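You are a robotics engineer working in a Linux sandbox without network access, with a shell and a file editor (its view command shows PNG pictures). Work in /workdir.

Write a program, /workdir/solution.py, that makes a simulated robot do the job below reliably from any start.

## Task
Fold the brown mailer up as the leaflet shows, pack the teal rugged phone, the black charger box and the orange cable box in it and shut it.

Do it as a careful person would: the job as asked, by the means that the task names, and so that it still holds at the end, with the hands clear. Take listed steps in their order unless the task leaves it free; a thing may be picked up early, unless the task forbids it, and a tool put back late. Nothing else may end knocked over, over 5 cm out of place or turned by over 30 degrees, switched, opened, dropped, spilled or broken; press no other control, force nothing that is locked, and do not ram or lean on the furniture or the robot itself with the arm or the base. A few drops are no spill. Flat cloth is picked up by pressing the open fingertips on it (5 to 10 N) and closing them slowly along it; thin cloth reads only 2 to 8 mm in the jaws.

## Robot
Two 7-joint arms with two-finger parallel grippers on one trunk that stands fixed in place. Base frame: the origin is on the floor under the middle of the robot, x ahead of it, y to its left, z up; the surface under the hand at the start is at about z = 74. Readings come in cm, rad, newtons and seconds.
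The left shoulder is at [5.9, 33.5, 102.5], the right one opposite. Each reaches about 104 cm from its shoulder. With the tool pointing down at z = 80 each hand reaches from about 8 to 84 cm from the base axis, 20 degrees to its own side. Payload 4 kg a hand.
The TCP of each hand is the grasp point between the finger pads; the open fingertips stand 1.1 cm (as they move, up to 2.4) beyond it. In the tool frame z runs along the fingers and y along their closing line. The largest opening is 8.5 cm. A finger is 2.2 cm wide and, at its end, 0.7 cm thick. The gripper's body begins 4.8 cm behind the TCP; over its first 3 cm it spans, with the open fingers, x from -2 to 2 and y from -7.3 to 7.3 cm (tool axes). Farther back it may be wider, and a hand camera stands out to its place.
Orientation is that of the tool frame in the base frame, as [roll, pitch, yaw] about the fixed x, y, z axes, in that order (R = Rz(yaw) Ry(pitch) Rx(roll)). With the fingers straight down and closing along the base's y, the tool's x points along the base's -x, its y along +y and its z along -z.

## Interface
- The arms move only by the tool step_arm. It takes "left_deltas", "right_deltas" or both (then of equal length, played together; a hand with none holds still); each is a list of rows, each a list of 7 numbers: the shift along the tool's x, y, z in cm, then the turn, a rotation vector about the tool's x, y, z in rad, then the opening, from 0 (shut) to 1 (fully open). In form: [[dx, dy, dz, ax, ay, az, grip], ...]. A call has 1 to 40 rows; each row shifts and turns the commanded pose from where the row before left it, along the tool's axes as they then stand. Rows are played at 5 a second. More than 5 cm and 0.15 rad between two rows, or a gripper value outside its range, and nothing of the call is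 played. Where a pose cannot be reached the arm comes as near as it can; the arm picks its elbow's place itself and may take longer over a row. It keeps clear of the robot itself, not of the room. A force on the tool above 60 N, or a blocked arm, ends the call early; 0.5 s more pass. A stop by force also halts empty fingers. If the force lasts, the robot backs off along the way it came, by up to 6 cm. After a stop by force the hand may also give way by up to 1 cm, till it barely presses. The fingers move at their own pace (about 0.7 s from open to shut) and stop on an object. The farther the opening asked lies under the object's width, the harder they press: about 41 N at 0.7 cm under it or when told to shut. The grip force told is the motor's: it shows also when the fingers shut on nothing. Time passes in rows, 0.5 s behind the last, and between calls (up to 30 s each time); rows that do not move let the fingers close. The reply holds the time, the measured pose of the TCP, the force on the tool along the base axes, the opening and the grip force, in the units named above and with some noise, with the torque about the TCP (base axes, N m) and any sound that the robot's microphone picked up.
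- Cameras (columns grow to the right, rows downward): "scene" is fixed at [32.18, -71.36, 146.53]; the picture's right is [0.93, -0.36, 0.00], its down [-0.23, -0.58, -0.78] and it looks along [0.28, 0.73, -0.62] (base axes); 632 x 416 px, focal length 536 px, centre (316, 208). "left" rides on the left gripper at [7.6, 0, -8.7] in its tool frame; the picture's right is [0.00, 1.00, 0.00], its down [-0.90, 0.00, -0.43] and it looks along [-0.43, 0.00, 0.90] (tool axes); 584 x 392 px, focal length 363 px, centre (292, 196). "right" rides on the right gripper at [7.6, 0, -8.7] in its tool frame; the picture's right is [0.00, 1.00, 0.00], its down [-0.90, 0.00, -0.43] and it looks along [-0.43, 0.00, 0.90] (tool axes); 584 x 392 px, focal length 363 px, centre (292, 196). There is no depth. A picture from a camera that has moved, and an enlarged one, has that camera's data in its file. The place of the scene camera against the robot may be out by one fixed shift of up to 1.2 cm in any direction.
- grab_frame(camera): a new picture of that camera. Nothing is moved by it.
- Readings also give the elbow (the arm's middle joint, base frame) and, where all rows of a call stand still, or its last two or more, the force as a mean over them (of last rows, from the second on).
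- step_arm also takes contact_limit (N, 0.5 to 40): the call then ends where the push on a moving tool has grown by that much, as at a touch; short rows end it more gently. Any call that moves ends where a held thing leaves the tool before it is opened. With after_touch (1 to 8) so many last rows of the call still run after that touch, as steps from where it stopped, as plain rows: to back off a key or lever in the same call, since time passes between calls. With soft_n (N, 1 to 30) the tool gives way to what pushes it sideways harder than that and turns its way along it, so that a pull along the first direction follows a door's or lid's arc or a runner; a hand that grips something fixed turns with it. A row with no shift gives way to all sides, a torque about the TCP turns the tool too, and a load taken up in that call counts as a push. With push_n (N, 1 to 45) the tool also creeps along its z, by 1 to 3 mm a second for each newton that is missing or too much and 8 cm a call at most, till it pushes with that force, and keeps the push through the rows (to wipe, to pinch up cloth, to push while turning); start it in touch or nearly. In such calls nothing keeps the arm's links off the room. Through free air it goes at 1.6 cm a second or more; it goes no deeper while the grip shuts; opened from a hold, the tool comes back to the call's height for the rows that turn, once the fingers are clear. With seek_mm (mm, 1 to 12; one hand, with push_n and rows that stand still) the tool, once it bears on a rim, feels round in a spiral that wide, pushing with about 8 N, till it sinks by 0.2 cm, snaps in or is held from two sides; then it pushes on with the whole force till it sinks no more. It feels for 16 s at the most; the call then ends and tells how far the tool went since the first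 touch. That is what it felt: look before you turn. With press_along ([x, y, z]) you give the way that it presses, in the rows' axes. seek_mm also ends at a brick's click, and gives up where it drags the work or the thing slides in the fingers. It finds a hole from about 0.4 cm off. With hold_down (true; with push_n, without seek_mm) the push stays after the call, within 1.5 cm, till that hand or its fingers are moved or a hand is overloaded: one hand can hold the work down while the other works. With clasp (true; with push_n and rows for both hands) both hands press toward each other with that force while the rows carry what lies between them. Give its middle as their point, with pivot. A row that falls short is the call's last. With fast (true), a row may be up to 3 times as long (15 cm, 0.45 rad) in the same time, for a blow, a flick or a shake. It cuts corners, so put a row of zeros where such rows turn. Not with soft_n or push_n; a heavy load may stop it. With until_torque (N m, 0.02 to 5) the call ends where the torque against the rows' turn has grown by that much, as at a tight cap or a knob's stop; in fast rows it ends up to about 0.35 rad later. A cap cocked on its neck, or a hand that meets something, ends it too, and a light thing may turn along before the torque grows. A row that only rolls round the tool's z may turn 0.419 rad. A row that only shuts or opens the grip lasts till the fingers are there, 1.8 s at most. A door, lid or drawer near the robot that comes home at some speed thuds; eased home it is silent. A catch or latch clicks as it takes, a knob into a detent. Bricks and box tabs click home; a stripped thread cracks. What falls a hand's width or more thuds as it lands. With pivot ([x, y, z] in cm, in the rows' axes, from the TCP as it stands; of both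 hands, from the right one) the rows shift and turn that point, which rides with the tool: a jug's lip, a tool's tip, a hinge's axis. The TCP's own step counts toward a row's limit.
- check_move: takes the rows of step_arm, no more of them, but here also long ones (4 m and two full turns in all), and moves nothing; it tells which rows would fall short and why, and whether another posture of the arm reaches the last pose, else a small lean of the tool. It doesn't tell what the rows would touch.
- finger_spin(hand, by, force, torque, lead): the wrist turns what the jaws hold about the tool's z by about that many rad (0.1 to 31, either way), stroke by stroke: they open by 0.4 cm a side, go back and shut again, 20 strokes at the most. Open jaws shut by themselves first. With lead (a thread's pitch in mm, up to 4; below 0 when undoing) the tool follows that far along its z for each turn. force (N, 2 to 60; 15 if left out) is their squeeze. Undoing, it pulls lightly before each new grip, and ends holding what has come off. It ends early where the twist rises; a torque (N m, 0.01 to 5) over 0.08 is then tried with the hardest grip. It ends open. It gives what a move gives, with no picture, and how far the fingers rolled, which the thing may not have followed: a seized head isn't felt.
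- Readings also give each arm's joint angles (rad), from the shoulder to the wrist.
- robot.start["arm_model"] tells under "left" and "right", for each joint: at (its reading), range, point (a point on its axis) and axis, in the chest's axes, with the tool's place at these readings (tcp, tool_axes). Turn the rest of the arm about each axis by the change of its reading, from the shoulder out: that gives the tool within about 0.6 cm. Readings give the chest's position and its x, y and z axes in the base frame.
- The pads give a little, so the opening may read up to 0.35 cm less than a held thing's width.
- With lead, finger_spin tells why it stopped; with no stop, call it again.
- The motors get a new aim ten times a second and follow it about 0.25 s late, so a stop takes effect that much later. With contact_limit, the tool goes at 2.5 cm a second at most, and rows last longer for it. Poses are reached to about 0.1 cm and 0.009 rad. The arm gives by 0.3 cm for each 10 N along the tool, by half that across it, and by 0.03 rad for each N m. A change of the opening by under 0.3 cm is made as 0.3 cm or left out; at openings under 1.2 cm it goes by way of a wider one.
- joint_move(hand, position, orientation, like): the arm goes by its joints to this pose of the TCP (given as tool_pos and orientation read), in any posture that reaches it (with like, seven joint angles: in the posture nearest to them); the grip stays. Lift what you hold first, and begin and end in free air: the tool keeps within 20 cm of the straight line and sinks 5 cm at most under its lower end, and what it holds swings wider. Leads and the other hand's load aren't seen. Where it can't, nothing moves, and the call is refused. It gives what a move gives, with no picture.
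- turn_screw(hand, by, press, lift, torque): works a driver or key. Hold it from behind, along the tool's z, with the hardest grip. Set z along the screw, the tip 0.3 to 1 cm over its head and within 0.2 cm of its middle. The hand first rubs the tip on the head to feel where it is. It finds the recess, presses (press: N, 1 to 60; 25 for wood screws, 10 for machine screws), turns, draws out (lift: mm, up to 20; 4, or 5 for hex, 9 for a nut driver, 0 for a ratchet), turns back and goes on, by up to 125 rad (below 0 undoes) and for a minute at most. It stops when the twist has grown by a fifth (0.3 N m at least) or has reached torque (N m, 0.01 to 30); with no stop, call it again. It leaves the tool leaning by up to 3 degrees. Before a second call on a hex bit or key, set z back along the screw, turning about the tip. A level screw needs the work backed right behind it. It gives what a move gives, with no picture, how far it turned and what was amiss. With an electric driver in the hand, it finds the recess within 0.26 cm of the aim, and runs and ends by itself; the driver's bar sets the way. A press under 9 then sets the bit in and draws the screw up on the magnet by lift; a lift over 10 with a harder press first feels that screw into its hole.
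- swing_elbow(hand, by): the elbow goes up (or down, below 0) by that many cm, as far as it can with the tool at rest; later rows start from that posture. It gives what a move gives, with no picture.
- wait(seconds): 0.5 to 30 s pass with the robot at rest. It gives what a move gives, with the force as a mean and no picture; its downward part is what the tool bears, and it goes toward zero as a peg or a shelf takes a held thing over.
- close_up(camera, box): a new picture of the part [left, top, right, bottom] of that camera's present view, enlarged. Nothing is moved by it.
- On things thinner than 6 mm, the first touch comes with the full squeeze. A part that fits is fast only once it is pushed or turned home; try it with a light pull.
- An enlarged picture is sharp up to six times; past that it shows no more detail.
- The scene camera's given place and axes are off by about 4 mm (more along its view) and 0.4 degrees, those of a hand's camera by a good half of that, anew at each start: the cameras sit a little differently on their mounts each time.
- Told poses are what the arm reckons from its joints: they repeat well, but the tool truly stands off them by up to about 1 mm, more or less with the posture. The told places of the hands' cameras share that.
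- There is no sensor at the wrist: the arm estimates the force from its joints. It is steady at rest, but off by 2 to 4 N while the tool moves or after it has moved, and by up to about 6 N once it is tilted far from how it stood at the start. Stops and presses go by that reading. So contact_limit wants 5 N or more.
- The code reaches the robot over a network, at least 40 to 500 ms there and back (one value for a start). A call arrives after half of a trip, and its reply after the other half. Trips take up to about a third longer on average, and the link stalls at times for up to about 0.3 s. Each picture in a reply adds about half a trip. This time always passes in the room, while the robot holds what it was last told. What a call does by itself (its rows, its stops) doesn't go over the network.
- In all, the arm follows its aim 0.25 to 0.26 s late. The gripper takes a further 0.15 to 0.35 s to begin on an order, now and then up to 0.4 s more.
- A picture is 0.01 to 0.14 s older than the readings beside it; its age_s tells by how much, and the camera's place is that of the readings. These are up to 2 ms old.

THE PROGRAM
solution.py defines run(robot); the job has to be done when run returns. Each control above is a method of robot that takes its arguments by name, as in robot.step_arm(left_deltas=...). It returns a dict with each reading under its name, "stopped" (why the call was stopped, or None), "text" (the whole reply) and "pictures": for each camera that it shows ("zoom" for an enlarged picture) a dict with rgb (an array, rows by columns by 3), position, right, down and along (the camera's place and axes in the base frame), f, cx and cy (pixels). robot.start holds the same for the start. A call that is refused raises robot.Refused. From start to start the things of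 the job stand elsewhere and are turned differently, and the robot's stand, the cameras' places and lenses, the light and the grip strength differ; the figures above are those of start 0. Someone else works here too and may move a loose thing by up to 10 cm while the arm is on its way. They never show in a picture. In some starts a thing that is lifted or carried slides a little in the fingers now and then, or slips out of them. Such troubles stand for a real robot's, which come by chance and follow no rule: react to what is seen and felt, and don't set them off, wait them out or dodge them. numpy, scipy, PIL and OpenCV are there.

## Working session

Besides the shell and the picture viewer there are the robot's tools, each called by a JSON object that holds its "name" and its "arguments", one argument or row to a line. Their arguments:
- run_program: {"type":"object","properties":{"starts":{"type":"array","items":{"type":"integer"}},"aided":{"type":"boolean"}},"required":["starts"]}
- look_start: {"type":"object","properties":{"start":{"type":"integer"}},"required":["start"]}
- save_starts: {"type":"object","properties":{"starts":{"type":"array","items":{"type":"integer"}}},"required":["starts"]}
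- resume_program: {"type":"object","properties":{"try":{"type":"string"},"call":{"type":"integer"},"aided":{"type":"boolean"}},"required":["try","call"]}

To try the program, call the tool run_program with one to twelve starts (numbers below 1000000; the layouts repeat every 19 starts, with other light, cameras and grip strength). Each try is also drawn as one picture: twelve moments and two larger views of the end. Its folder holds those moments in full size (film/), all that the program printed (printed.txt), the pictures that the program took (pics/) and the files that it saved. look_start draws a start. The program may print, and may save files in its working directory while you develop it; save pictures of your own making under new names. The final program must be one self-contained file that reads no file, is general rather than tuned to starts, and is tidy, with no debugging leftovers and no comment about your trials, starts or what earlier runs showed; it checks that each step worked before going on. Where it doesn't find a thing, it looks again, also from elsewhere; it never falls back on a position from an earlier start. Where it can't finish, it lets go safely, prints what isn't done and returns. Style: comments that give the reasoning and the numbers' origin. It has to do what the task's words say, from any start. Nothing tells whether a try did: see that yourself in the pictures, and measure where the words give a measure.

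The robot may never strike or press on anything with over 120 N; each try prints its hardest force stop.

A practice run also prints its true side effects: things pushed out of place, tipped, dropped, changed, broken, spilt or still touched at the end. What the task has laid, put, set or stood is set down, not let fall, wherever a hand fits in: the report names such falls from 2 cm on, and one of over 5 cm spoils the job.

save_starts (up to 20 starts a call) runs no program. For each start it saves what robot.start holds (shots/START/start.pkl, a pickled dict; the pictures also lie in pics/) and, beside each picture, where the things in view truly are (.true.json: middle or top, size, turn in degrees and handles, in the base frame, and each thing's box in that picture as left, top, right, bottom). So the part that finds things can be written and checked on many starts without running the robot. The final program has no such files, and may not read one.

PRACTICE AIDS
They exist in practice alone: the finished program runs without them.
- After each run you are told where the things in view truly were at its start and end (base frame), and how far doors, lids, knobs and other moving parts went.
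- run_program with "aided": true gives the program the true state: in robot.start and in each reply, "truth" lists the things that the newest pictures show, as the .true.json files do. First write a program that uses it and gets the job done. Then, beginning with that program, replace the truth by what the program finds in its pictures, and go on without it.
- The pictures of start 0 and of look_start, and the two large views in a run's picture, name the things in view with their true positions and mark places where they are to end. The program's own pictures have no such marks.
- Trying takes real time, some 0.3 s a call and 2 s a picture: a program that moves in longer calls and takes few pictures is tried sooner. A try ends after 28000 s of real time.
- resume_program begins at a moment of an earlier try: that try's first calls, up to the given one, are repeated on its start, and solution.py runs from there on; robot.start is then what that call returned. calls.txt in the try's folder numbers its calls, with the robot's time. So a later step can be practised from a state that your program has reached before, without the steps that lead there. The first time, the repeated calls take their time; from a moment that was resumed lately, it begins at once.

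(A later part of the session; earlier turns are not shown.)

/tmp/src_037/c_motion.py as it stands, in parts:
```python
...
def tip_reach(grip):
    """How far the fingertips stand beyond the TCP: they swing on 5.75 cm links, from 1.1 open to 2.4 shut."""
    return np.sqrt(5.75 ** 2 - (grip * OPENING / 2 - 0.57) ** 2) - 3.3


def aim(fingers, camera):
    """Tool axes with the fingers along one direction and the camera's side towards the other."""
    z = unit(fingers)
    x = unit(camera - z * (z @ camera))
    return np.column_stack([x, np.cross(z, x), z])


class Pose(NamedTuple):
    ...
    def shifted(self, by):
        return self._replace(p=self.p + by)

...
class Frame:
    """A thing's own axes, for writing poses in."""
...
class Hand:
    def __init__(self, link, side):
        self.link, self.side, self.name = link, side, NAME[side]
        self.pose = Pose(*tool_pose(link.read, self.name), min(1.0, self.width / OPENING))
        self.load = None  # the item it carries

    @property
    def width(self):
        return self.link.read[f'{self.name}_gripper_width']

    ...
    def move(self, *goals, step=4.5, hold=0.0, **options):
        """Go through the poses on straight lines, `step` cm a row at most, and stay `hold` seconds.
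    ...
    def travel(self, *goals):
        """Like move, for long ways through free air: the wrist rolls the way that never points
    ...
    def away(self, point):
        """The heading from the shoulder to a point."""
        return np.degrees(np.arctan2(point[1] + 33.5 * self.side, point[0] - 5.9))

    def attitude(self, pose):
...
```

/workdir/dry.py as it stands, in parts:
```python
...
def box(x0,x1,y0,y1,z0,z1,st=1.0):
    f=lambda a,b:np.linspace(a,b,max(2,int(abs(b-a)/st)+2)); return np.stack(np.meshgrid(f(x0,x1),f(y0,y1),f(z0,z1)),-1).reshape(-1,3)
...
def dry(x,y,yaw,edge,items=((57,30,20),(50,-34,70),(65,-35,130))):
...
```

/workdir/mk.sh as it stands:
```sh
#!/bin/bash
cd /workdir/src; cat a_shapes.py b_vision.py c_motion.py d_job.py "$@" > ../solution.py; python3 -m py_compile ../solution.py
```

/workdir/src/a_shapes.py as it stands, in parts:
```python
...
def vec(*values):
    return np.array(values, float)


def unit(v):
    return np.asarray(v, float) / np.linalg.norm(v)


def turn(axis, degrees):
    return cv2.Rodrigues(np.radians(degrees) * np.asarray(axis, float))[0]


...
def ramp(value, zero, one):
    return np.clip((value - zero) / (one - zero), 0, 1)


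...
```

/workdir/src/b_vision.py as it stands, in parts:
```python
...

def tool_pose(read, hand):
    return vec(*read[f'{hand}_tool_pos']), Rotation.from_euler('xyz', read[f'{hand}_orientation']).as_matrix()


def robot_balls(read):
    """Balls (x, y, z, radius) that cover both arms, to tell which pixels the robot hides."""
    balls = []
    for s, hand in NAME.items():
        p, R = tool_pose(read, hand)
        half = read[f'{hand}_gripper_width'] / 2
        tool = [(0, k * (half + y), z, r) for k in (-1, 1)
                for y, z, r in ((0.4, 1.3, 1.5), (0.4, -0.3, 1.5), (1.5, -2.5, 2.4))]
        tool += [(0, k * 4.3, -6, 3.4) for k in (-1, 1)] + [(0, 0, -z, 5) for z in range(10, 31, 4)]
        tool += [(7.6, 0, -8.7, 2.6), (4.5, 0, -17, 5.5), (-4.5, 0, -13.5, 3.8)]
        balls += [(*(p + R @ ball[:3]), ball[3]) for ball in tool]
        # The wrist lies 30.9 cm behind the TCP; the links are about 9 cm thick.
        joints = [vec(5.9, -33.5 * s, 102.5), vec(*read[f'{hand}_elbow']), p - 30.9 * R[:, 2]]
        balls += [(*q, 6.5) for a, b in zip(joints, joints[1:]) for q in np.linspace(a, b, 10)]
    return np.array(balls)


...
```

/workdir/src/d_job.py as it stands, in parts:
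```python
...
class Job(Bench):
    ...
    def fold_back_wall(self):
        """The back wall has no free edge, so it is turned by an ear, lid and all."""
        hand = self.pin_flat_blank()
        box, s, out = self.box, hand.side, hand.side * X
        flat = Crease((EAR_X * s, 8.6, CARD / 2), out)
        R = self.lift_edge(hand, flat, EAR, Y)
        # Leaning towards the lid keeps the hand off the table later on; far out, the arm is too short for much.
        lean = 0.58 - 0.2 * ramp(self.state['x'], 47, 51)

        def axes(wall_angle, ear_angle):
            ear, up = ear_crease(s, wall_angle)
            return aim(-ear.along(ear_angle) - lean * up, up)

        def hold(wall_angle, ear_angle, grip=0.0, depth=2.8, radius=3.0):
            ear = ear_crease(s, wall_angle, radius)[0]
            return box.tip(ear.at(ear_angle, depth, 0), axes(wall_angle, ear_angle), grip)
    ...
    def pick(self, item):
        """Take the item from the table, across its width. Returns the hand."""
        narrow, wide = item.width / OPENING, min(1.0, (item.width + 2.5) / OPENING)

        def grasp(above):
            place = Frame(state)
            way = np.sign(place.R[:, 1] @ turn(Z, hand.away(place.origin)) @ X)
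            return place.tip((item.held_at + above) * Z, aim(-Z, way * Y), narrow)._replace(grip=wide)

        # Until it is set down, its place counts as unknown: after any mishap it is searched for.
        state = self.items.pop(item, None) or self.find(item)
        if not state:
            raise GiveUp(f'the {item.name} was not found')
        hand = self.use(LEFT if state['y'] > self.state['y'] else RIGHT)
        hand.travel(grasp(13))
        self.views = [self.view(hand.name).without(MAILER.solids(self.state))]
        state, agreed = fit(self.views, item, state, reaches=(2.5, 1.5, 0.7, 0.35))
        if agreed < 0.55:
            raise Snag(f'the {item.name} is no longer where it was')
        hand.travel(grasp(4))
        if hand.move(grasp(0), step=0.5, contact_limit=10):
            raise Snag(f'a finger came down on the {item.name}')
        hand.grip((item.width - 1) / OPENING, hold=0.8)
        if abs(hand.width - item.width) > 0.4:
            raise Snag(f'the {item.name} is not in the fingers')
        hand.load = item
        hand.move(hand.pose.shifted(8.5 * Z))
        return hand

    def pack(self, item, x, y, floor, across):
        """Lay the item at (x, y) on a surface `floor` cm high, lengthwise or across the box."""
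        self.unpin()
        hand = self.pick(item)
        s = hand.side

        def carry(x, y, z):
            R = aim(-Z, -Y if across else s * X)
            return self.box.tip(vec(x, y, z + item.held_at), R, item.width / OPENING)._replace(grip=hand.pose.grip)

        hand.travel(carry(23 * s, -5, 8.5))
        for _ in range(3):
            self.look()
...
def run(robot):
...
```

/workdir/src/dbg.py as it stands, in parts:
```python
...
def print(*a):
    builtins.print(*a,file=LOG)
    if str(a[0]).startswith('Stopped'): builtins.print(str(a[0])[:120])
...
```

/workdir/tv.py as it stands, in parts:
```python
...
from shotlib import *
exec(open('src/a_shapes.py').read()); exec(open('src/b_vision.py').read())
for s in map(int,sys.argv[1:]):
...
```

```bash
cd /workdir && python3 - <<'E'
p='src/d_job.py'; s=open(p).read()
def rep(a,b):
    global s
    assert s.count(a)==1,(s.count(a),a); s=s.replace(a,b)
rep("ramp(self.state['x'], 47, 51)","ramp(self.state['x'], 48, 53)")
rep('''        """Take the item from the table, across its width. Returns the hand."""''','''        """Take the item from the table, across its width. Returns the hand and its pitch against the item."""''')
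rep("""            return place.tip((item.held_at + above) * Z, aim(-Z, way * Y), narrow)._replace(grip=wide)
""","""            return hand.within_reach(place.tip((item.held_at + above) * Z, aim(-Z, way * Y), narrow))._replace(grip=wide)
""")
rep("""        hand.travel(grasp(4))
""","""        hand.travel(grasp(0).shifted(4 * Z))
""")
rep("""        hand.move(hand.pose.shifted(8.5 * Z))
        return hand
""","""        pitch = np.degrees(np.arcsin(hand.pose.R[2, 0]))
        inward = 3 * unit(self.box.origin - Frame(state).origin)
        hand.move(hand.pose.shifted(3 * Z), hand.pose.shifted(8.5 * Z + inward))
        return hand, pitch
""")
rep("        hand = self.pick(item)\n","        hand, pitch = self.pick(item)\n")
rep("R = aim(-Z, -Y if across else s * X)\n","R = aim(-Z, -Y if across else s * X) @ turn(Y, pitch)\n")
open(p,'w').write(s)
p='src/c_motion.py'; s=open(p).read()
rep("""        self.load = None  # the item it carries
""","""        self.shoulder = shoulder(side)
        self.load = None  # the item it carries
""")
rep("""        return np.degrees(np.arctan2(point[1] + 33.5 * self.side, point[0] - 5.9))
""","""        x, y, _ = point - self.shoulder
        return np.degrees(np.arctan2(y, x))

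    def within_reach(self, pose):
        \"\"\"The pose, leant about the fingertips until the wrist is 26 to 71 cm from the shoulder (the
        arm spans 24 to 73). It pitches rather than rolls, which keeps the pads upright.\"\"\"
        reach = tip_reach(pose.grip)
        tip = pose.p + reach * pose.R[:, 2]

        def cost(lean):
            span = np.linalg.norm(tip - (reach + WRIST) * leant(*lean)[:, 2] - self.shoulder)
            return abs(lean[0]) + 3 * abs(lean[1]) + 30 * max(0, 26 - span, span - 71)

        def leant(pitch, roll):
            return pose.R @ turn(Y, pitch) @ turn(X, roll)

        R = leant(*min(((pitch, roll) for pitch in range(-24, 11, 2) for roll in range(-4, 5, 2)), key=cost))
        return Pose(tip - reach * R[:, 2], R, pose.grip)
""")
open(p,'w').write(s)
p='src/b_vision.py'; s=open(p).read()
rep("""def tool_pose(read""","""WRIST = 30.9  # behind the TCP, from the arm's model


def shoulder(side):
    return vec(5.9, -33.5 * side, 102.5)


def tool_pose(read""")
rep("""        # The wrist lies 30.9 cm behind the TCP; the links are about 9 cm thick.
        joints = [vec(5.9, -33.5 * s, 102.5), vec(*read[f'{hand}_elbow']), p - 30.9 * R[:, 2]]
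""","""        # The links are about 9 cm thick.
        joints = [shoulder(s), vec(*read[f'{hand}_elbow']), p - WRIST * R[:, 2]]
""")
open(p,'w').write(s)
E
python3 - <<'E'
exec(open('/workdir/off.py').read())
R=aim(-Z,X)@turn(Y,-20); print(R[:,2], np.degrees(np.arcsin(R[2,0])))
E
python3 dry.py 0 1 3 5 15 2>&1 | cut -c1-190
```

```text
[-0.34  0.   -0.94] -20.0
== 0
  call 47 ['fold_back_wall:371']: ['low 1.1']
== 1
  call 47 ['fold_back_wall:371']: ['low 1.0']
  call 49 ['fold_back_wall:373']: ['low 1.2']
== 3
  call 165 ['pick:502', 'pack:516']: ['right j4 0.07 q[-0.3  0.6 -0.6  2.5  1.   0.5 -0.4] wrist [ 32. -31. 107.] box [46. -1. 74.]']
  call 166 ['pick:504', 'pack:516']: ['right j4 0.07 q[-0.3  0.6 -0.6  2.5  1.   0.5 -0.4] wrist [ 32. -31. 107.] box [46. -1. 74.]']
  call 167 ['pick:510', 'pack:516']: ['right j4 0.10 q[-0.5  0.4 -0.9  2.3  0.6  0.8 -0.1] wrist [ 33. -28. 116.] box [46. -1. 74.]']
== 5
  call 47 ['fold_back_wall:371']: ['low 1.2']
== 15
```

```bash
cd /workdir && python3 - <<'E'
p='src/d_job.py'; s=open(p).read()
def rep(a,b):
    global s
    assert s.count(a)==1,(s.count(a),a); s=s.replace(a,b)
rep("""        if hand.move(grasp(0), step=0.5, contact_limit=10):
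""","""        hand.move(grasp(0), step=0.5, contact_limit=10)
        if hand.pose.p[2] > grasp(0).p[2] + 0.6:
""")
open(p,'w').write(s)
E
./mk.sh dbg.py; python3 dry.py 7
```

```text
== 7
```

{"name": "run_program", "arguments": {
  "starts": [0,1,2,3,4,5,10,12],
  "aided": true
}}

```text
start 0: the program ran to its end; ended at 597 s after 275 calls; force stops 0; side effects: none; picture: runs/038_start0/film.png
truly, at the start (base frame, cm): brown mailer middle [48.4, 2.3, 74.1], turned -109.0 degrees; teal rugged phone middle [77.9, 25.4, 74.8], turned 133.0 degrees; brown mailer inside top [48.8, 2.2, 74.3], turned -109.0 degrees; black charger box middle [59.0, -28.4, 75.3], turned 136.0 degrees; orange cable box middle [76.9, -34.6, 74.9], turned 169.0 degrees; brown mailer left inner wall middle [54.9, 21.1, 74.1], turned to 0.0 degrees (shut 90.0, open 0.0); brown mailer left wall top middle [53.8, 17.9, 74.1], turned to -0.0 degrees (shut 90.0, open 0.0); brown mailer left outer wall middle [52.7, 14.6, 74.1], turned to -0.0 degrees (shut 90.0, open 0.0); brown mailer left front ear middle [43.9, 16.7, 74.1], turned to -0.0 degrees (shut 90.0, open 0.0); brown mailer left back ear middle [60.8, 10.9, 74.1], turned to 0.0 degrees (shut 90.0, open 0.0); brown mailer right inner wall middle [41.9, -16.5, 74.1], turned to 0.0 degrees (shut 90.0, open 0.0); brown mailer right back ear middle [52.9, -12.0, 74.1], turned to -0.0 degrees (shut 90.0, open 0.0); brown mailer right wall top middle [43.0, -13.3, 74.1], turned to 0.0 degrees (shut 90.0, open 0.0); brown mailer right outer wall middle [44.1, -10.0, 74.1], turned to -0.0 degrees (shut 90.0, open 0.0); brown mailer front wall middle [39.9, 5.3, 74.1], turned to 0.0 degrees (shut 90.0, open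 0.0); brown mailer right lid wing middle [61.8, -14.0, 74.1], turned to 0.0 degrees (shut 90.0, open 0.0)
truly, at the end (base frame, cm): brown mailer middle [52.1, 2.5, 74.1], turned -90.0 degrees; teal rugged phone middle [77.9, 25.4, 74.8], turned 133.0 degrees; brown mailer inside top [52.5, 2.5, 74.3], turned -90.0 degrees; black charger box middle [59.0, -28.4, 75.3], turned 136.0 degrees; orange cable box middle [76.9, -34.6, 74.9], turned 169.0 degrees; brown mailer right lid wing middle [60.3, -8.6, 86.0], turned to 0.0 degrees (shut 90.0, open 0.0); brown mailer left lid wing middle [60.4, 13.5, 86.0], turned to 0.9 degrees (shut 90.0, open 0.0); brown mailer left inner wall middle [52.2, 16.6, 78.9], turned to 61.2 degrees (shut 90.0, open 0.0); brown mailer right inner wall middle [52.0, -17.4, 74.2], turned to 0.1 degrees (shut 90.0, open 0.0); brown mailer left wall top middle [52.2, 18.5, 76.2], turned to 54.3 degrees (shut 90.0, open 0.0); blue narrow plug middle [53.2, 45.3, 74.4], turned -90.0 degrees; brown mailer right wall top middle [52.0, -14.0, 74.2], turned to 0.3 degrees (shut 90.0, open 0.0); brown mailer right back ear middle [56.0, -7.1, 77.6], turned to 87.2 degrees (shut 90.0, open 0.0); brown mailer left outer wall middle [52.2, 15.4, 75.0], turned to 16.1 degrees (shut 90.0, open 0.0); brown mailer right front ear middle [48.2, -6.9, 77.6], turned to 91.5 degrees (shut 90.0, open 0.0); blue usb cable middle [45.1, 47.5, 74.2]
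truly, parts that move: brown mailer left inner wall turns from 90 (shut) to 0 (open) degrees: 0 at the start, 0 to 116.6 on the way, 61.2 at the end; brown mailer left wall top turns from 90 (shut) to 0 (open) degrees: -0 at the start, -0.1 to 97.7 on the way, 54.3 at the end; brown mailer left outer wall turns from 90 (shut) to 0 (open) degrees: -0 at the start, -0.1 to 90.3 on the way, 16.1 at the end; brown mailer left front ear turns from 90 (shut) to 0 (open) degrees: -0 at the start, -38.6 to 161.2 on the way, 87.5 at the end; brown mailer left back ear turns from 90 (shut) to 0 (open) degrees: 0 at the start, -27.8 to 156.3 on the way, 86.7 at the end; brown mailer right inner wall turns from 90 (shut) to 0 (open) degrees: 0 at the start, 0 to 0.2 on the way, 0.1 at the end; brown mailer right back ear turns from 90 (shut) to 0 (open) degrees: -0 at the start, -29 to 158 on the way, 87.2 at the end; brown mailer right wall top turns from 90 (shut) to 0 (open) degrees: 0 at the start, -0.2 to 0.5 on the way, 0.3 at the end
Stopped: locking the left wall did not work. Not done: locking the left wall, locking the right wall, packing the teal r

start 1: the program ran to its end; ended at 676 s after 348 calls; force stops 0; side effects: none; picture: runs/038_start1/film.png
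truly, at the start (base frame, cm): brown mailer middle [49.4, -5.8, 74.1], turned -114.0 degrees; teal rugged phone middle [68.6, 33.0, 74.8], turned -16.0 degrees; brown mailer inside top [49.7, -6.0, 74.3], turned -114.0 degrees; black charger box middle [59.5, -36.5, 75.3], turned 8.0 degrees; orange cable box middle [70.3, -32.5, 74.9], turned 138.0 degrees; brown mailer right back ear middle [52.7, -20.5, 74.1], turned to 0.0 degrees (shut 90.0, open 0.0); brown mailer right lid wing middle [61.5, -23.1, 74.1], turned to 0.0 degrees (shut 90.0, open 0.0); brown mailer right inner wall middle [41.4, -24.0, 74.1], turned to 0.0 degrees (shut 90.0, open 0.0); brown mailer right wall top middle [42.8, -20.9, 74.1], turned to 0.0 degrees (shut 90.0, open 0.0); powerbank middle [57.0, -57.0, 75.5], turned -90.0 degrees; powerbank lid middle [46.0, -55.0, 75.2], turned -87.0 degrees; brown mailer right outer wall middle [44.2, -17.7, 74.1], turned to -0.0 degrees (shut 90.0, open 0.0); brown mailer left front ear middle [46.1, 8.9, 74.1], turned to -0.0 degrees (shut 90.0, open 0.0); cell clamp middle [57.0, -58.7, 75.5], turned -90.0 degrees; green cell middle [58.4, -58.7, 75.1], turned -90.0 degrees; brown mailer left wall top middle [56.0, 9.3, 74.1], turned to 0.0 degrees (shut 90.0, open 0.0)
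truly, at the end (base frame, cm): brown mailer middle [53.2, -0.3, 74.1], turned -87.0 degrees; teal rugged phone middle [52.2, -0.3, 75.1], turned 4.0 degrees; brown mailer inside top [53.6, -0.3, 74.3], turned -87.0 degrees; black charger box middle [59.5, -36.5, 75.3], turned 8.0 degrees; orange cable box middle [70.3, -32.5, 74.9], turned 138.0 degrees; brown mailer left lid wing middle [58.8, 11.0, 86.3], turned to 1.0 degrees (shut 90.0, open 0.0); brown mailer right lid wing middle [59.8, -11.0, 86.3], turned to -0.0 degrees (shut 90.0, open 0.0); brown mailer right wall top middle [53.6, -9.8, 80.5], turned to 81.2 degrees (shut 90.0, open 0.0); brown mailer left wall top middle [52.7, 9.2, 80.5], turned to 80.6 degrees (shut 90.0, open 0.0); brown mailer right outer wall middle [53.6, -10.1, 77.3], turned to 89.6 degrees (shut 90.0, open 0.0); brown mailer left outer wall middle [52.7, 9.5, 77.3], turned to 89.6 degrees (shut 90.0, open 0.0); brown mailer right front ear middle [50.3, -9.9, 77.2], turned to 89.5 degrees (shut 90.0, open 0.0); brown mailer right inner wall middle [53.6, -9.4, 77.5], turned to 98.1 degrees (shut 90.0, open 0.0); brown mailer left back ear middle [56.0, 9.4, 77.2], turned to 89.5 degrees (shut 90.0, open 0.0); brown mailer left inner wall middle [52.8, 8.8, 77.5], turned to 98.7 degrees (shut 90.0, open 0.0); brown mailer right back ear middle [56.9, -9.7, 77.2], turned to 89.5 degrees (shut 90.0, open 0.0)
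truly, parts that move: brown mailer right back ear turns from 90 (shut) to 0 (open) degrees: 0 at the start, -29.2 to 157.2 on the way, 89.5 at the end; brown mailer right lid wing turns from 90 (shut) to 0 (open) degrees: 0 at the start, 0 to 0.1 on the way, -0 at the end; brown mailer right inner wall turns from 90 (shut) to 0 (open) degrees: 0 at the start, 0 to 100 on the way, 98.1 at the end; brown mailer right wall top turns from 90 (shut) to 0 (open) degrees: 0 at the start, -0.3 to 98.6 on the way, 81.2 at the end; brown mailer right outer wall turns from 90 (shut) to 0 (open) degrees: -0 at the start, -0 to 90.2 on the way, 89.6 at the end; brown mailer left front ear turns from 90 (shut) to 0 (open) degrees: -0 at the start, -27.9 to 161 on the way, 89.5 at the end; brown mailer left wall top turns from 90 (shut) to 0 (open) degrees: 0 at the start, -0.2 to 98.1 on the way, 80.6 at the end; brown mailer left inner wall turns from 90 (shut) to 0 (open) degrees: 0 at the start, 0 to 109.7 on the way, 98.7 at the end
Stopped: packing the black charger box did not work. Not done: packing the black charger box, packing the orange cable b

start 2: the program ran to its end; ended at 590 s after 321 calls; force stops 0; side effects: none; picture: runs/038_start2/film.png
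truly, at the start (base frame, cm): brown mailer middle [35.5, -2.2, 74.1], turned -93.0 degrees; teal rugged phone middle [73.1, 35.0, 74.8], turned 6.0 degrees; brown mailer inside top [35.9, -2.2, 74.3], turned -93.0 degrees; black charger box middle [39.4, -37.4, 75.3], turned -51.0 degrees; orange cable box middle [56.8, -26.6, 74.9], turned 56.0 degrees; brown mailer left lid wing middle [54.0, 8.1, 74.1], turned to 0.0 degrees (shut 90.0, open 0.0); brown mailer left back ear middle [44.9, 9.6, 74.1], turned to 0.0 degrees (shut 90.0, open 0.0); brown mailer lid middle [53.4, -2.9, 74.1], turned to -0.0 degrees (shut 90.0, open 0.0); brown mailer back wall middle [44.6, -2.6, 74.1], turned to -0.0 degrees (shut 90.0, open 0.0); brown mailer tuck flap middle [62.0, -3.3, 74.1], turned to 0.0 degrees (shut 90.0, open 0.0); brown mailer left outer wall middle [36.1, 10.8, 74.1], turned to -0.0 degrees (shut 90.0, open 0.0); brown mailer left wall top middle [36.2, 14.3, 74.1], turned to 0.0 degrees (shut 90.0, open 0.0); brown mailer left inner wall middle [36.4, 17.7, 74.1], turned to 0.0 degrees (shut 90.0, open 0.0); mailer leaflet middle [83.1, 0.7, 87.3], turned -87.0 degrees; brown mailer right inner wall middle [34.6, -22.0, 74.1], turned to 0.0 degrees (shut 90.0, open 0.0); brown mailer right lid wing middle [53.0, -14.0, 74.1], turned to 0.0 degrees (shut 90.0, open 0.0)
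truly, at the end (base frame, cm): brown mailer middle [47.1, 2.7, 74.1], turned -90.0 degrees; teal rugged phone middle [46.3, 2.4, 75.1], turned -180.0 degrees; brown mailer inside top [47.5, 2.7, 74.3], turned -90.0 degrees; black charger box middle [47.3, 5.6, 77.2], turned 90.0 degrees; orange cable box middle [56.8, -26.6, 74.9], turned 56.0 degrees; brown mailer left lid wing middle [53.3, 13.7, 86.3], turned to 1.1 degrees (shut 90.0, open 0.0); brown mailer right lid wing middle [53.3, -8.4, 86.3], turned to 0.1 degrees (shut 90.0, open 0.0); brown mailer left wall top middle [47.1, 12.2, 80.5], turned to 81.0 degrees (shut 90.0, open 0.0); brown mailer right wall top middle [47.1, -6.8, 80.5], turned to 80.6 degrees (shut 90.0, open 0.0); blue narrow plug middle [43.2, 45.3, 74.4], turned -90.0 degrees; black cased phone middle [62.6, 47.5, 79.7], turned -90.0 degrees; brown mailer left outer wall middle [47.1, 12.5, 77.3], turned to 89.6 degrees (shut 90.0, open 0.0); brown mailer right outer wall middle [47.1, -7.2, 77.3], turned to 89.6 degrees (shut 90.0, open 0.0); brown mailer left inner wall middle [47.1, 11.8, 77.5], turned to 98.3 degrees (shut 90.0, open 0.0); brown mailer left back ear middle [50.4, 12.2, 77.2], turned to 89.5 degrees (shut 90.0, open 0.0); brown mailer left front ear middle [43.8, 12.2, 77.2], turned to 89.5 degrees (shut 90.0, open 0.0)
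truly, parts that move: brown mailer left lid wing turns from 90 (shut) to 0 (open) degrees: 0 at the start, -1.2 to 1.3 on the way, 1.1 at the end; brown mailer left back ear turns from 90 (shut) to 0 (open) degrees: 0 at the start, -29.8 to 158.1 on the way, 89.5 at the end; brown mailer lid turns from 90 (shut) to 0 (open) degrees: -0 at the start, -2 to 1.4 on the way, -1.5 at the end; brown mailer back wall turns from 90 (shut) to 0 (open) degrees: -0 at the start, -0 to 148.6 on the way, 89.3 at the end; brown mailer tuck flap turns from 90 (shut) to 0 (open) degrees: 0 at the start, 0 to 0 on the way, -0 at the end; brown mailer left outer wall turns from 90 (shut) to 0 (open) degrees: -0 at the start, -0.1 to 90.1 on the way, 89.6 at the end; brown mailer left wall top turns from 90 (shut) to 0 (open) degrees: 0 at the start, -0.2 to 98.4 on the way, 81 at the end; brown mailer left inner wall turns from 90 (shut) to 0 (open) degrees: 0 at the start, 0 to 100.5 on the way, 98.3 at the end
Stopped: packing the orange cable box did not work. Not done: packing the orange cable box, folding in the right wing, f

start 3: the program ran to its end; ended at 761 s after 372 calls; force stops 0; side effects: none; picture: runs/038_start3/film.png
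truly, at the start (base frame, cm): brown mailer middle [32.3, -7.0, 74.1], turned -76.0 degrees; teal rugged phone middle [49.4, 30.5, 74.8], turned -115.0 degrees; brown mailer inside top [32.7, -6.9, 74.3], turned -76.0 degrees; black charger box middle [27.3, -34.7, 75.3], turned -48.0 degrees; orange cable box middle [48.3, -31.3, 74.9], turned 109.0 degrees; brown mailer left lid wing middle [47.1, 8.1, 74.1], turned to 0.0 degrees (shut 90.0, open 0.0); powerbank middle [42.0, -62.0, 75.5], turned -90.0 degrees; brown mailer left back ear middle [38.0, 6.9, 74.1], turned to 0.0 degrees (shut 90.0, open 0.0); brown mailer right inner wall middle [37.1, -26.3, 74.1], turned to 0.0 degrees (shut 90.0, open 0.0); cell clamp middle [42.0, -63.7, 75.5], turned -90.0 degrees; brown mailer lid middle [49.7, -2.6, 74.1], turned to -0.0 degrees (shut 90.0, open 0.0); green cell middle [43.4, -63.7, 75.1], turned -90.0 degrees; brown mailer right wall top middle [36.2, -23.0, 74.1], turned to 0.0 degrees (shut 90.0, open 0.0); brown mailer back wall middle [41.1, -4.8, 74.1], turned to -0.0 degrees (shut 90.0, open 0.0); brown mailer left outer wall middle [29.1, 5.6, 74.1], turned to -0.0 degrees (shut 90.0, open 0.0); brown mailer left wall top middle [28.3, 9.0, 74.1], turned to -0.0 degrees (shut 90.0, open 0.0)
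truly, at the end (base frame, cm): brown mailer right wall top middle [47.7, -9.7, 80.5], turned to 81.3 degrees (shut 90.0, open 0.0); brown mailer left wall top middle [48.3, 9.3, 80.5], turned to 81.0 degrees (shut 90.0, open 0.0); black cased phone middle [57.6, 47.5, 79.7], turned -90.0 degrees; brown mailer right outer wall middle [47.7, -10.0, 77.3], turned to 89.6 degrees (shut 90.0, open 0.0); brown mailer left outer wall middle [48.4, 9.7, 77.3], turned to 89.6 degrees (shut 90.0, open 0.0); brown mailer right inner wall middle [47.7, -9.3, 77.5], turned to 98.0 degrees (shut 90.0, open 0.0); brown mailer left inner wall middle [48.3, 9.0, 77.5], turned to 98.3 degrees (shut 90.0, open 0.0); blue narrow plug middle [38.2, 45.3, 74.4], turned -90.0 degrees; blue wide plug middle [38.2, 49.7, 74.4], turned -90.0 degrees; white cased phone middle [57.6, 56.5, 79.7], turned -90.0 degrees; brown mailer lid middle [48.1, -0.2, 80.2], turned to 91.5 degrees (shut 90.0, open 0.0); blue usb cable middle [30.1, 47.5, 74.2]; yellow narrow plug middle [38.2, 55.1, 74.4], turned -90.0 degrees; brown mailer back wall middle [53.9, -0.4, 77.3], turned to 90.8 degrees (shut 90.0, open 0.0); brown mailer front wall middle [42.1, 0.0, 77.3], turned to 89.3 degrees (shut 90.0, open 0.0); brown mailer tuck flap middle [42.4, 0.0, 77.2], turned to 88.1 degrees (shut 90.0, open 0.0)
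truly, parts that move: brown mailer left lid wing turns from 90 (shut) to 0 (open) degrees: 0 at the start, -0.6 to 151.2 on the way, 89.1 at the end; brown mailer left back ear turns from 90 (shut) to 0 (open) degrees: 0 at the start, -28.5 to 157.2 on the way, 89.5 at the end; brown mailer right inner wall turns from 90 (shut) to 0 (open) degrees: 0 at the start, 0 to 106.7 on the way, 98 at the end; brown mailer lid turns from 90 (shut) to 0 (open) degrees: -0 at the start, -3.1 to 91.5 on the way, 91.5 at the end; brown mailer right wall top turns from 90 (shut) to 0 (open) degrees: 0 at the start, -0.2 to 98.5 on the way, 81.3 at the end; brown mailer back wall turns from 90 (shut) to 0 (open) degrees: -0 at the start, -0 to 148.3 on the way, 90.8 at the end; brown mailer left outer wall turns from 90 (shut) to 0 (open) degrees: -0 at the start, -0.1 to 90.4 on the way, 89.6 at the end; brown mailer left wall top turns from 90 (shut) to 0 (open) degrees: -0 at the start, -0.2 to 98 on the way, 81 at the end

start 4: the program ran to its end; ended at 533 s after 245 calls; force stops 0; side effects: none; picture: runs/038_start4/film.png
truly, at the start (base frame, cm): brown mailer middle [49.2, -2.1, 74.1], turned -118.0 degrees; teal rugged phone middle [64.2, 30.6, 74.8], turned -146.0 degrees; brown mailer inside top [49.5, -2.3, 74.3], turned -118.0 degrees; black charger box middle [50.2, -24.9, 75.3], turned -96.0 degrees; orange cable box middle [62.3, -44.0, 74.9], turned -169.0 degrees; brown mailer left outer wall middle [55.2, 9.4, 74.1], turned to -0.0 degrees (shut 90.0, open 0.0); brown mailer left wall top middle [56.8, 12.5, 74.1], turned to -0.0 degrees (shut 90.0, open 0.0); brown mailer left front ear middle [46.9, 12.7, 74.1], turned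 to -0.0 degrees (shut 90.0, open 0.0); brown mailer left inner wall middle [58.4, 15.5, 74.1], turned to 0.0 degrees (shut 90.0, open 0.0); brown mailer left back ear middle [62.7, 4.4, 74.1], turned to 0.0 degrees (shut 90.0, open 0.0); brown mailer front wall middle [41.2, 2.1, 74.1], turned to 0.0 degrees (shut 90.0, open 0.0); brown mailer back wall middle [57.2, -6.4, 74.1], turned to -0.0 degrees (shut 90.0, open 0.0); brown mailer left lid wing middle [70.2, -0.7, 74.1], turned to 0.0 degrees (shut 90.0, open 0.0); brown mailer right lid wing middle [60.0, -20.3, 74.1], turned to 0.0 degrees (shut 90.0, open 0.0); brown mailer right back ear middle [51.4, -17.0, 74.1], turned to -0.0 degrees (shut 90.0, open 0.0); brown mailer right inner wall middle [39.9, -19.8, 74.1], turned to 0.0 degrees (shut 90.0, open 0.0)
truly, at the end (base frame, cm): brown mailer middle [53.1, 2.4, 74.1], turned -90.0 degrees; teal rugged phone middle [64.2, 30.6, 74.8], turned -146.0 degrees; brown mailer inside top [53.5, 2.4, 74.3], turned -90.0 degrees; black charger box middle [51.7, -25.3, 75.3], turned -115.0 degrees; orange cable box middle [62.3, -44.0, 74.9], turned -169.0 degrees; brown mailer left lid wing middle [63.5, 13.6, 85.4], turned to 1.1 degrees (shut 90.0, open 0.0); brown mailer right lid wing middle [63.7, -8.5, 85.3], turned to 0.1 degrees (shut 90.0, open 0.0); black cased phone middle [72.6, 47.5, 79.7], turned -90.0 degrees; brown mailer right inner wall middle [53.3, -17.5, 74.2], turned to 0.4 degrees (shut 90.0, open 0.0); brown mailer left inner wall middle [52.9, 22.2, 75.1], turned to 9.3 degrees (shut 90.0, open 0.0); brown mailer right wall top middle [53.2, -14.0, 74.2], turned to 0.6 degrees (shut 90.0, open 0.0); brown mailer left back ear middle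 [59.5, 14.6, 77.1], turned to 12.0 degrees (shut 90.0, open 0.0); blue narrow plug middle [53.2, 45.3, 74.4], turned -90.0 degrees; brown mailer right back ear middle [57.8, -7.2, 77.9], turned to 86.7 degrees (shut 90.0, open 0.0); brown mailer right front ear middle [49.7, -7.1, 77.3], turned to 89.6 degrees (shut 90.0, open 0.0); brown mailer left wall top middle [52.9, 18.9, 74.2], turned to 7.7 degrees (shut 90.0, open 0.0)
truly, parts that move: brown mailer left outer wall turns from 90 (shut) to 0 (open) degrees: -0 at the start, -0.1 to 4.5 on the way, -0 at the end; brown mailer left wall top turns from 90 (shut) to 0 (open) degrees: -0 at the start, -0.2 to 22.5 on the way, 7.7 at the end; brown mailer left front ear turns from 90 (shut) to 0 (open) degrees: -0 at the start, -27.9 to 146.7 on the way, 78.8 at the end; brown mailer left inner wall turns from 90 (shut) to 0 (open) degrees: 0 at the start, 0 to 30.1 on the way, 9.3 at the end; brown mailer left back ear turns from 90 (shut) to 0 (open) degrees: 0 at the start, -27.5 to 12 on the way, 12 at the end; brown mailer front wall turns from 90 (shut) to 0 (open) degrees: 0 at the start, 0 to 147 on the way, 86.4 at the end; brown mailer back wall turns from 90 (shut) to 0 (open) degrees: -0 at the start, -0 to 147.5 on the way, 67.4 at the end; brown mailer left lid wing turns from 90 (shut) to 0 (open) degrees: 0 at the start, 0 to 1.3 on the way, 1.1 at the end
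Stopped: locking the left wall did not work. Not done: locking the left wall, locking the right wall, packing the teal r

start 5: the program ran to its end; ended at 685 s after 342 calls; force stops 0; side effects: none; picture: runs/038_start5/film.png
truly, at the start (base frame, cm): brown mailer middle [56.8, -4.0, 74.1], turned -19.0 degrees; teal rugged phone middle [71.0, 39.4, 74.8], turned -7.0 degrees; brown mailer inside top [56.9, -3.6, 74.3], turned -19.0 degrees; black charger box middle [43.0, -28.7, 75.3], turned -146.0 degrees; orange cable box middle [68.9, -30.6, 74.9], turned 180.0 degrees; brown mailer left lid wing middle [52.1, 16.6, 74.1], turned to 0.0 degrees (shut 90.0, open 0.0); brown mailer front wall middle [53.9, -12.6, 74.1], turned to 0.0 degrees (shut 90.0, open 0.0); brown mailer left back ear middle [48.1, 8.3, 74.1], turned to 0.0 degrees (shut 90.0, open 0.0); brown mailer lid middle [62.5, 13.0, 74.1], turned to -0.0 degrees (shut 90.0, open 0.0); brown mailer tuck flap middle [65.2, 21.1, 74.1], turned to -0.0 degrees (shut 90.0, open 0.0); brown mailer left front ear middle [42.4, -8.6, 74.1], turned to -0.0 degrees (shut 90.0, open 0.0); brown mailer right front ear middle [65.4, -16.3, 74.1], turned to -0.0 degrees (shut 90.0, open 0.0); brown mailer back wall middle [59.7, 4.6, 74.1], turned to -0.0 degrees (shut 90.0, open 0.0); brown mailer left outer wall middle [44.5, 0.2, 74.1], turned to -0.0 degrees (shut 90.0, open 0.0); brown mailer left wall top middle [41.1, 1.3, 74.1], turned to 0.0 degrees (shut 90.0, open 0.0); brown mailer left inner wall middle [37.9, 2.4, 74.1], turned to 0.0 degrees (shut 90.0, open 0.0)
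truly, at the end (base frame, cm): brown mailer middle [53.2, 0.9, 74.1], turned -86.0 degrees; teal rugged phone middle [52.4, 1.1, 75.1], turned 3.0 degrees; brown mailer inside top [53.6, 1.0, 74.3], turned -86.0 degrees; black charger box middle [43.0, -28.7, 75.3], turned -146.0 degrees; orange cable box middle [68.9, -30.6, 74.9], turned 180.0 degrees; brown mailer left lid wing middle [58.7, 12.3, 86.3], turned to 1.0 degrees (shut 90.0, open 0.0); brown mailer right lid wing middle [60.1, -9.7, 86.3], turned to 0.1 degrees (shut 90.0, open 0.0); brown mailer right wall top middle [53.8, -8.6, 80.5], turned to 80.8 degrees (shut 90.0, open 0.0); brown mailer left wall top middle [52.6, 10.4, 80.5], turned to 80.9 degrees (shut 90.0, open 0.0); brown mailer right outer wall middle [53.9, -8.9, 77.3], turned to 89.6 degrees (shut 90.0, open 0.0); brown mailer left outer wall middle [52.6, 10.8, 77.3], turned to 89.6 degrees (shut 90.0, open 0.0); brown mailer right front ear middle [50.5, -8.8, 77.2], turned to 89.5 degrees (shut 90.0, open 0.0); brown mailer right inner wall middle [53.8, -8.2, 77.5], turned to 98.4 degrees (shut 90.0, open 0.0); brown mailer left back ear middle [55.9, 10.6, 77.2], turned to 89.5 degrees (shut 90.0, open 0.0); brown mailer left inner wall middle [52.6, 10.1, 77.5], turned to 98.4 degrees (shut 90.0, open 0.0); brown mailer tuck flap middle [59.7, 1.4, 94.7], turned to 0.1 degrees (shut 90.0, open 0.0)
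truly, parts that move: brown mailer left lid wing turns from 90 (shut) to 0 (open) degrees: 0 at the start, -0.3 to 1.1 on the way, 1 at the end; brown mailer front wall turns from 90 (shut) to 0 (open) degrees: 0 at the start, 0 to 148 on the way, 89.5 at the end; brown mailer left back ear turns from 90 (shut) to 0 (open) degrees: 0 at the start, -27.6 to 156.4 on the way, 89.5 at the end; brown mailer lid turns from 90 (shut) to 0 (open) degrees: -0 at the start, -1.5 to 1.3 on the way, -1.5 at the end; brown mailer tuck flap turns from 90 (shut) to 0 (open) degrees: -0 at the start, -0 to 0.1 on the way, 0.1 at the end; brown mailer left front ear turns from 90 (shut) to 0 (open) degrees: -0 at the start, -31.8 to 160.7 on the way, 89.5 at the end; brown mailer right front ear turns from 90 (shut) to 0 (open) degrees: -0 at the start, -31.8 to 166 on the way, 89.5 at the end; brown mailer back wall turns from 90 (shut) to 0 (open) degrees: -0 at the start, -0.1 to 147.5 on the way, 89.3 at the end
Stopped: packing the black charger box did not work. Not done: packing the black charger box, packing the orange cable b

start 10: the program ran to its end; ended at 658 s after 281 calls; force stops 0; side effects: none; picture: runs/038_start10/film.png
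truly, at the start (base frame, cm): brown mailer middle [52.5, 14.4, 74.1], turned 150.0 degrees; teal rugged phone middle [65.9, 36.0, 74.8], turned 46.0 degrees; brown mailer inside top [52.3, 14.1, 74.3], turned 150.0 degrees; black charger box middle [69.8, -15.9, 75.3], turned -175.0 degrees; orange cable box middle [43.6, -23.2, 74.9], turned -140.0 degrees; brown mailer left lid wing middle [53.1, -6.7, 74.1], turned to 0.0 degrees (shut 90.0, open 0.0); brown mailer right front ear middle [46.5, 28.2, 74.1], turned to -0.0 degrees (shut 90.0, open 0.0); brown mailer front wall middle [57.0, 22.2, 74.1], turned to 0.0 degrees (shut 90.0, open 0.0); brown mailer tuck flap middle [39.3, -8.5, 74.1], turned to -0.0 degrees (shut 90.0, open 0.0); brown mailer left back ear middle [58.6, 0.6, 74.1], turned to 0.0 degrees (shut 90.0, open 0.0); brown mailer lid middle [43.6, -1.1, 74.1], turned to -0.0 degrees (shut 90.0, open 0.0); brown mailer right outer wall middle [41.3, 20.9, 74.1], turned to -0.0 degrees (shut 90.0, open 0.0); blue narrow plug middle [48.2, 50.3, 74.4], turned -90.0 degrees; black cased phone middle [67.6, 52.5, 79.7], turned -90.0 degrees; brown mailer right wall top middle [38.3, 22.7, 74.1], turned to 0.0 degrees (shut 90.0, open 0.0); brown mailer right inner wall middle [35.3, 24.4, 74.1], turned to 0.0 degrees (shut 90.0, open 0.0)
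truly, at the end (base frame, cm): brown mailer middle [48.9, 6.5, 74.1], turned -95.0 degrees; teal rugged phone middle [48.1, 6.7, 75.1], turned 174.0 degrees; brown mailer inside top [49.3, 6.5, 74.3], turned -95.0 degrees; black charger box middle [69.8, -15.9, 75.3], turned -175.0 degrees; orange cable box middle [43.6, -23.2, 74.9], turned -140.0 degrees; brown mailer right lid wing middle [54.0, -5.0, 86.3], turned to 0.1 degrees (shut 90.0, open 0.0); brown mailer left lid wing middle [56.0, 17.0, 86.3], turned to 0.9 degrees (shut 90.0, open 0.0); brown mailer left wall top middle [49.8, 16.0, 80.5], turned to 81.1 degrees (shut 90.0, open 0.0); brown mailer right wall top middle [48.0, -2.9, 80.5], turned to 80.8 degrees (shut 90.0, open 0.0); blue narrow plug middle [48.2, 50.3, 74.4], turned -90.0 degrees; brown mailer left outer wall middle [49.8, 16.4, 77.3], turned to 89.6 degrees (shut 90.0, open 0.0); brown mailer right outer wall middle [48.0, -3.3, 77.3], turned to 89.6 degrees (shut 90.0, open 0.0); brown mailer left front ear middle [46.5, 16.3, 77.2], turned to 89.5 degrees (shut 90.0, open 0.0); brown mailer tuck flap middle [55.4, 5.9, 94.7], turned to 0.1 degrees (shut 90.0, open 0.0); brown mailer left inner wall middle [49.7, 15.6, 77.5], turned to 98.2 degrees (shut 90.0, open 0.0); brown mailer left back ear middle [53.1, 15.7, 77.2], turned to 89.5 degrees (shut 90.0, open 0.0)
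truly, parts that move: brown mailer left lid wing turns from 90 (shut) to 0 (open) degrees: 0 at the start, -0.4 to 1.1 on the way, 0.9 at the end; brown mailer right front ear turns from 90 (shut) to 0 (open) degrees: -0 at the start, -27.9 to 162.4 on the way, 89.5 at the end; brown mailer front wall turns from 90 (shut) to 0 (open) degrees: 0 at the start, -0.1 to 147 on the way, 89.4 at the end; brown mailer tuck flap turns from 90 (shut) to 0 (open) degrees: -0 at the start, -0 to 0.1 on the way, 0.1 at the end; brown mailer left back ear turns from 90 (shut) to 0 (open) degrees: 0 at the start, -27.8 to 155.5 on the way, 89.5 at the end; brown mailer lid turns from 90 (shut) to 0 (open) degrees: -0 at the start, -1.5 to 1.3 on the way, -1.5 at the end; brown mailer right outer wall turns from 90 (shut) to 0 (open) degrees: -0 at the start, -0.1 to 90 on the way, 89.6 at the end; brown mailer right wall top turns from 90 (shut) to 0 (open) degrees: 0 at the start, -0.1 to 98.2 on the way, 80.8 at the end
Stopped: the black charger box was not found. Not done: packing the black charger box, packing the orange cable box, fol

start 12: the program ran to its end; ended at 914 s after 381 calls; force stops 0; side effects: none; picture: runs/038_start12/film.png
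truly, at the start (base frame, cm): brown mailer middle [60.1, -0.2, 74.1], turned 133.0 degrees; teal rugged phone middle [57.9, 33.8, 74.8], turned -49.0 degrees; brown mailer inside top [59.8, -0.5, 74.3], turned 133.0 degrees; black charger box middle [40.7, -30.0, 75.3], turned 83.0 degrees; orange cable box middle [65.6, -31.0, 74.9], turned -25.0 degrees; brown mailer right inner wall middle [46.4, 14.3, 74.1], turned to 0.0 degrees (shut 90.0, open 0.0); brown mailer right wall top middle [48.8, 11.8, 74.1], turned to 0.0 degrees (shut 90.0, open 0.0); brown mailer right outer wall middle [51.2, 9.2, 74.1], turned to -0.0 degrees (shut 90.0, open 0.0); brown mailer right back ear middle [45.3, 2.5, 74.1], turned to 0.0 degrees (shut 90.0, open 0.0); brown mailer right front ear middle [58.3, 14.7, 74.1], turned to -0.0 degrees (shut 90.0, open 0.0); brown mailer tuck flap middle [40.8, -18.4, 74.1], turned to -0.0 degrees (shut 90.0, open 0.0); brown mailer lid middle [47.0, -12.5, 74.1], turned to -0.0 degrees (shut 90.0, open 0.0); brown mailer right lid wing middle [39.4, -4.5, 74.1], turned to 0.0 degrees (shut 90.0, open 0.0); brown mailer left lid wing middle [54.5, -20.6, 74.1], turned to 0.0 degrees (shut 90.0, open 0.0); brown mailer back wall middle [53.5, -6.4, 74.1], turned to -0.0 degrees (shut 90.0, open 0.0); brown mailer front wall middle [66.6, 5.9, 74.1], turned to 0.0 degrees (shut 90.0, open 0.0)
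truly, at the end (base frame, cm): brown mailer right wall top middle [50.2, -10.0, 80.5], turned to 81.5 degrees (shut 90.0, open 0.0); brown mailer left wall top middle [51.1, 9.0, 80.5], turned to 82.2 degrees (shut 90.0, open 0.0); blue narrow plug middle [48.2, 45.3, 74.4], turned -90.0 degrees; brown mailer right outer wall middle [50.2, -10.3, 77.3], turned to 89.6 degrees (shut 90.0, open 0.0); brown mailer right lid wing middle [50.3, -9.2, 77.9], turned to 89.5 degrees (shut 90.0, open 0.0); brown mailer left outer wall middle [51.2, 9.3, 77.3], turned to 89.6 degrees (shut 90.0, open 0.0); brown mailer right inner wall middle [50.2, -9.6, 77.5], turned to 97.8 degrees (shut 90.0, open 0.0); brown mailer left lid wing middle [51.2, 8.2, 77.9], turned to 89.1 degrees (shut 90.0, open 0.0); brown mailer left inner wall middle [51.1, 8.6, 77.4], turned to 97.1 degrees (shut 90.0, open 0.0); black cased phone middle [67.6, 47.5, 79.7], turned -90.0 degrees; blue wide plug middle [48.2, 49.7, 74.4], turned -90.0 degrees; blue usb cable middle [40.1, 47.5, 74.2]; brown mailer lid middle [50.7, -0.5, 80.2], turned to 91.5 degrees (shut 90.0, open 0.0); yellow narrow plug middle [48.2, 55.1, 74.4], turned -90.0 degrees; brown mailer back wall middle [56.5, -0.8, 77.3], turned to 90.8 degrees (shut 90.0, open 0.0); white cased phone middle [67.6, 56.5, 79.7], turned -90.0 degrees
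truly, parts that move: brown mailer right inner wall turns from 90 (shut) to 0 (open) degrees: 0 at the start, 0 to 108.9 on the way, 97.8 at the end; brown mailer right wall top turns from 90 (shut) to 0 (open) degrees: 0 at the start, -0.1 to 98.5 on the way, 81.5 at the end; brown mailer right outer wall turns from 90 (shut) to 0 (open) degrees: -0 at the start, -0.1 to 90 on the way, 89.6 at the end; brown mailer right back ear turns from 90 (shut) to 0 (open) degrees: 0 at the start, -29.5 to 157.2 on the way, 89.5 at the end; brown mailer right front ear turns from 90 (shut) to 0 (open) degrees: -0 at the start, -27.9 to 161.6 on the way, 89.5 at the end; brown mailer tuck flap turns from 90 (shut) to 0 (open) degrees: -0 at the start, -2.3 to 107.7 on the way, 88.1 at the end; brown mailer lid turns from 90 (shut) to 0 (open) degrees: -0 at the start, -3.7 to 91.5 on the way, 91.5 at the end; brown mailer right lid wing turns from 90 (shut) to 0 (open) degrees: 0 at the start, 0 to 154.1 on the way, 89.5 at the end
```

```bash
cd /workdir; cat > lg.sh <<'E'
#!/bin/bash
# lg.sh run start [from] : the log without the move lines
grep -v '^   \. \|HOLD\|NOTE' runs/$1_start$2/log.txt | tail -n +${3:-1} | cut -c1-${4:-150}
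E
chmod +x lg.sh; for s in 0 4; do echo == $s; ./lg.sh 038 $s 4; done; for s in 1 2 5 10; do echo == $s; ./lg.sh 038 $s | tail -14 | grep -v ' look (' ; done
```

```text
== 0
#13 t39 survey (48.4 2.3 -109) err -0.0 0.0 -0 [35.5  0. ]
#29 t68 look (50.0 1.9 -99) err -0.0 -0.1 -0 q0.97
#45 t94 look (50.8 1.9 -95) err -0.0 -0.0 -0 q0.98
#51 t102 look (50.8 1.9 -95) err -0.0 0.0 -0 q0.97
#64 t138 look (51.2 1.8 -94) err -0.1 0.1 -0 front=7/5 lfe=-13/0 rfe=-13/0 q0.86
#77 t174 look (51.4 1.7 -94) err -0.1 -0.0 0 front=87/88 lfe=-13/-17 rfe=-13/-39 q0.90
folding up the back wall: the left hand fell short
#99 t216 look (51.6 3.0 -91) err -0.1 0.0 -0 rfe=-13/-17 rbe=0/43 q0.89
#105 t222 look (51.6 3.0 -91) err -0.1 0.0 -0 q0.87
#127 t279 look (51.3 3.0 -89) err -0.0 0.1 -0 back=85/85 lbe=-13/-13 rbe=5/5 q0.91
#133 t286 look (51.3 3.1 -90) err 0.0 0.2 -1 q0.88
#146 t312 look (51.2 3.0 -89) err -0.2 0.1 1 front=74/73 back=68/69 rfe=90/92 rbe=90/88 q0.91
#155 t325 look (51.4 3.0 -89) err -0.0 0.1 1 q0.92
#169 t358 look (52.1 2.3 -90) err -0.1 -0.0 -0 front=83/82 back=88/87 lfe=90/89 lbe=90/86 q0.97
#194 t413 look (52.2 2.4 -90) err -0.0 -0.1 -0 lo=50/56 lt=50/39 li=50/66 q0.94
#219 t470 look (52.2 2.7 -90) err -0.0 0.1 -0 front=89/88 back=82/81 lo=50/13 lt=50/78 li=50/61 lfe=90/83 q0.80
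#244 t527 look (52.1 2.7 -90) err -0.1 0.1 -0 front=85/84 lo=50/16 lt=50/54 lfe=90/88 q0.83
#269 t582 look (52.2 2.8 -90) err -0.0 0.1 -0 front=80/80 back=80/79 q0.82
Stopped: locking the left wall did not work. Not done: locking the left wall, locking the right wall, packing the teal rugged phone, packing the black
== 4
#13 t33 survey (49.1 -2.2 -118) err -0.1 -0.1 0 [35.5  0. ]
#29 t64 look (51.8 2.8 -101) err -0.1 -0.1 0 q0.98
#45 t91 look (51.9 4.2 -95) err -0.1 -0.1 0 q0.99
#51 t99 look (51.9 4.3 -95) err -0.1 -0.0 0 q0.99
#64 t137 look (52.4 4.1 -94) err -0.1 0.0 -0 lfe=-13/0 rfe=-13/0 q0.89
#77 t176 look (52.6 4.1 -94) err -0.1 -0.0 0 front=87/86 lfe=-13/-12 rfe=-13/-28 q0.98
#99 t233 look (52.2 3.8 -91) err -0.1 -0.1 1 back=85/85 lbe=-13/-12 rfe=-13/-12 rbe=5/4 q0.89
#105 t240 look (52.2 3.9 -92) err -0.1 0.0 0 q0.95
#118 t267 look (52.3 3.9 -92) err -0.1 0.0 0 front=71/70 back=69/69 rfe=90/90 rbe=90/87 q0.91
#127 t282 look (52.3 3.7 -92) err -0.1 -0.2 0 q0.99
#141 t313 look (52.8 2.3 -90) err 0.1 -0.0 0 front=87/87 back=88/86 lfe=90/81 lbe=90/10 q0.88
#150 t326 look (52.8 2.3 -90) err 0.1 -0.1 0 q0.90
#175 t386 look (52.6 1.2 89) err -0.3 -1.3 179 back=95/68 lt=0/8 li=0/9 q0.48
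locking the left wall: the right hand fell short
While clearing the hands: the right hand fell short
#191 t417 look (52.9 1.3 -90) err 0.0 -1.2 0 back=92/68 q0.69
#197 t431 look (52.9 1.2 90) err -0.0 -1.3 -180 q0.71
locking the left wall: the mailer was not where the finger came down
#205 t449 look (52.8 2.5 -90) err -0.1 0.0 0 back=87/68 lt=9/8 li=9/9 q0.64
#211 t458 look (52.9 2.5 -89) err -0.0 0.0 1 back=69/68 q0.87
#239 t520 look (53.0 2.6 -90) err -0.1 -0.0 0 back=86/67 lfe=90/79 q0.46
Stopped: locking the left wall did not work. Not done: locking the left wall, locking the right wall, packing the teal rugged phone, packing the black
== 1
   black  None None
packing the black charger box: the left hand fell short
While clearing the hands: the left hand fell short
   black  None None
packing the black charger box: the left hand fell short
While clearing the hands: the left hand fell short
   black  [ 59.3 -36.7   8.1] [-0.2 -0.2  0.1]
packing the black charger box: the black charger box is no longer where it was
Stopped: packing the black charger box did not work. Not done: packing the black charger box, packing the orange cable box, folding in the right wing,
== 2
   orange [ 56.7 -26.8  56.4] [-0.1 -0.2  0.4]
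packing the orange cable box: the orange cable box is no longer where it was
   orange [ 56.7 -26.8  56.4] [-0.1 -0.2  0.4]
packing the orange cable box: the orange cable box is no longer where it was
   orange [ 56.7 -26.8  56.2] [-0.1 -0.2  0.2]
packing the orange cable box: the orange cable box is no longer where it was
Stopped: packing the orange cable box did not work. Not done: packing the orange cable box, folding in the right wing, folding in the left wing, bendi
== 5
   black  [ 43.  -28.7  33.8] [ 0.  -0.  -0.2]
packing the black charger box: the black charger box is no longer where it was
   black  [ 43.  -28.7  33.6] [ 0.  -0.  -0.4]
packing the black charger box: the black charger box is no longer where it was
   black  [ 43.  -28.7  33.9] [ 0.   0.  -0.1]
packing the black charger box: the black charger box is no longer where it was
Stopped: packing the black charger box did not work. Not done: packing the black charger box, packing the orange cable box, folding in the right wing,
== 10
   heard 190 click, click
   heard 223 click, click
   black  None None
   black  None None
   black  None None
Stopped: the black charger box was not found. Not done: packing the black charger box, packing the orange cable box, folding in the right wing, foldin
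```

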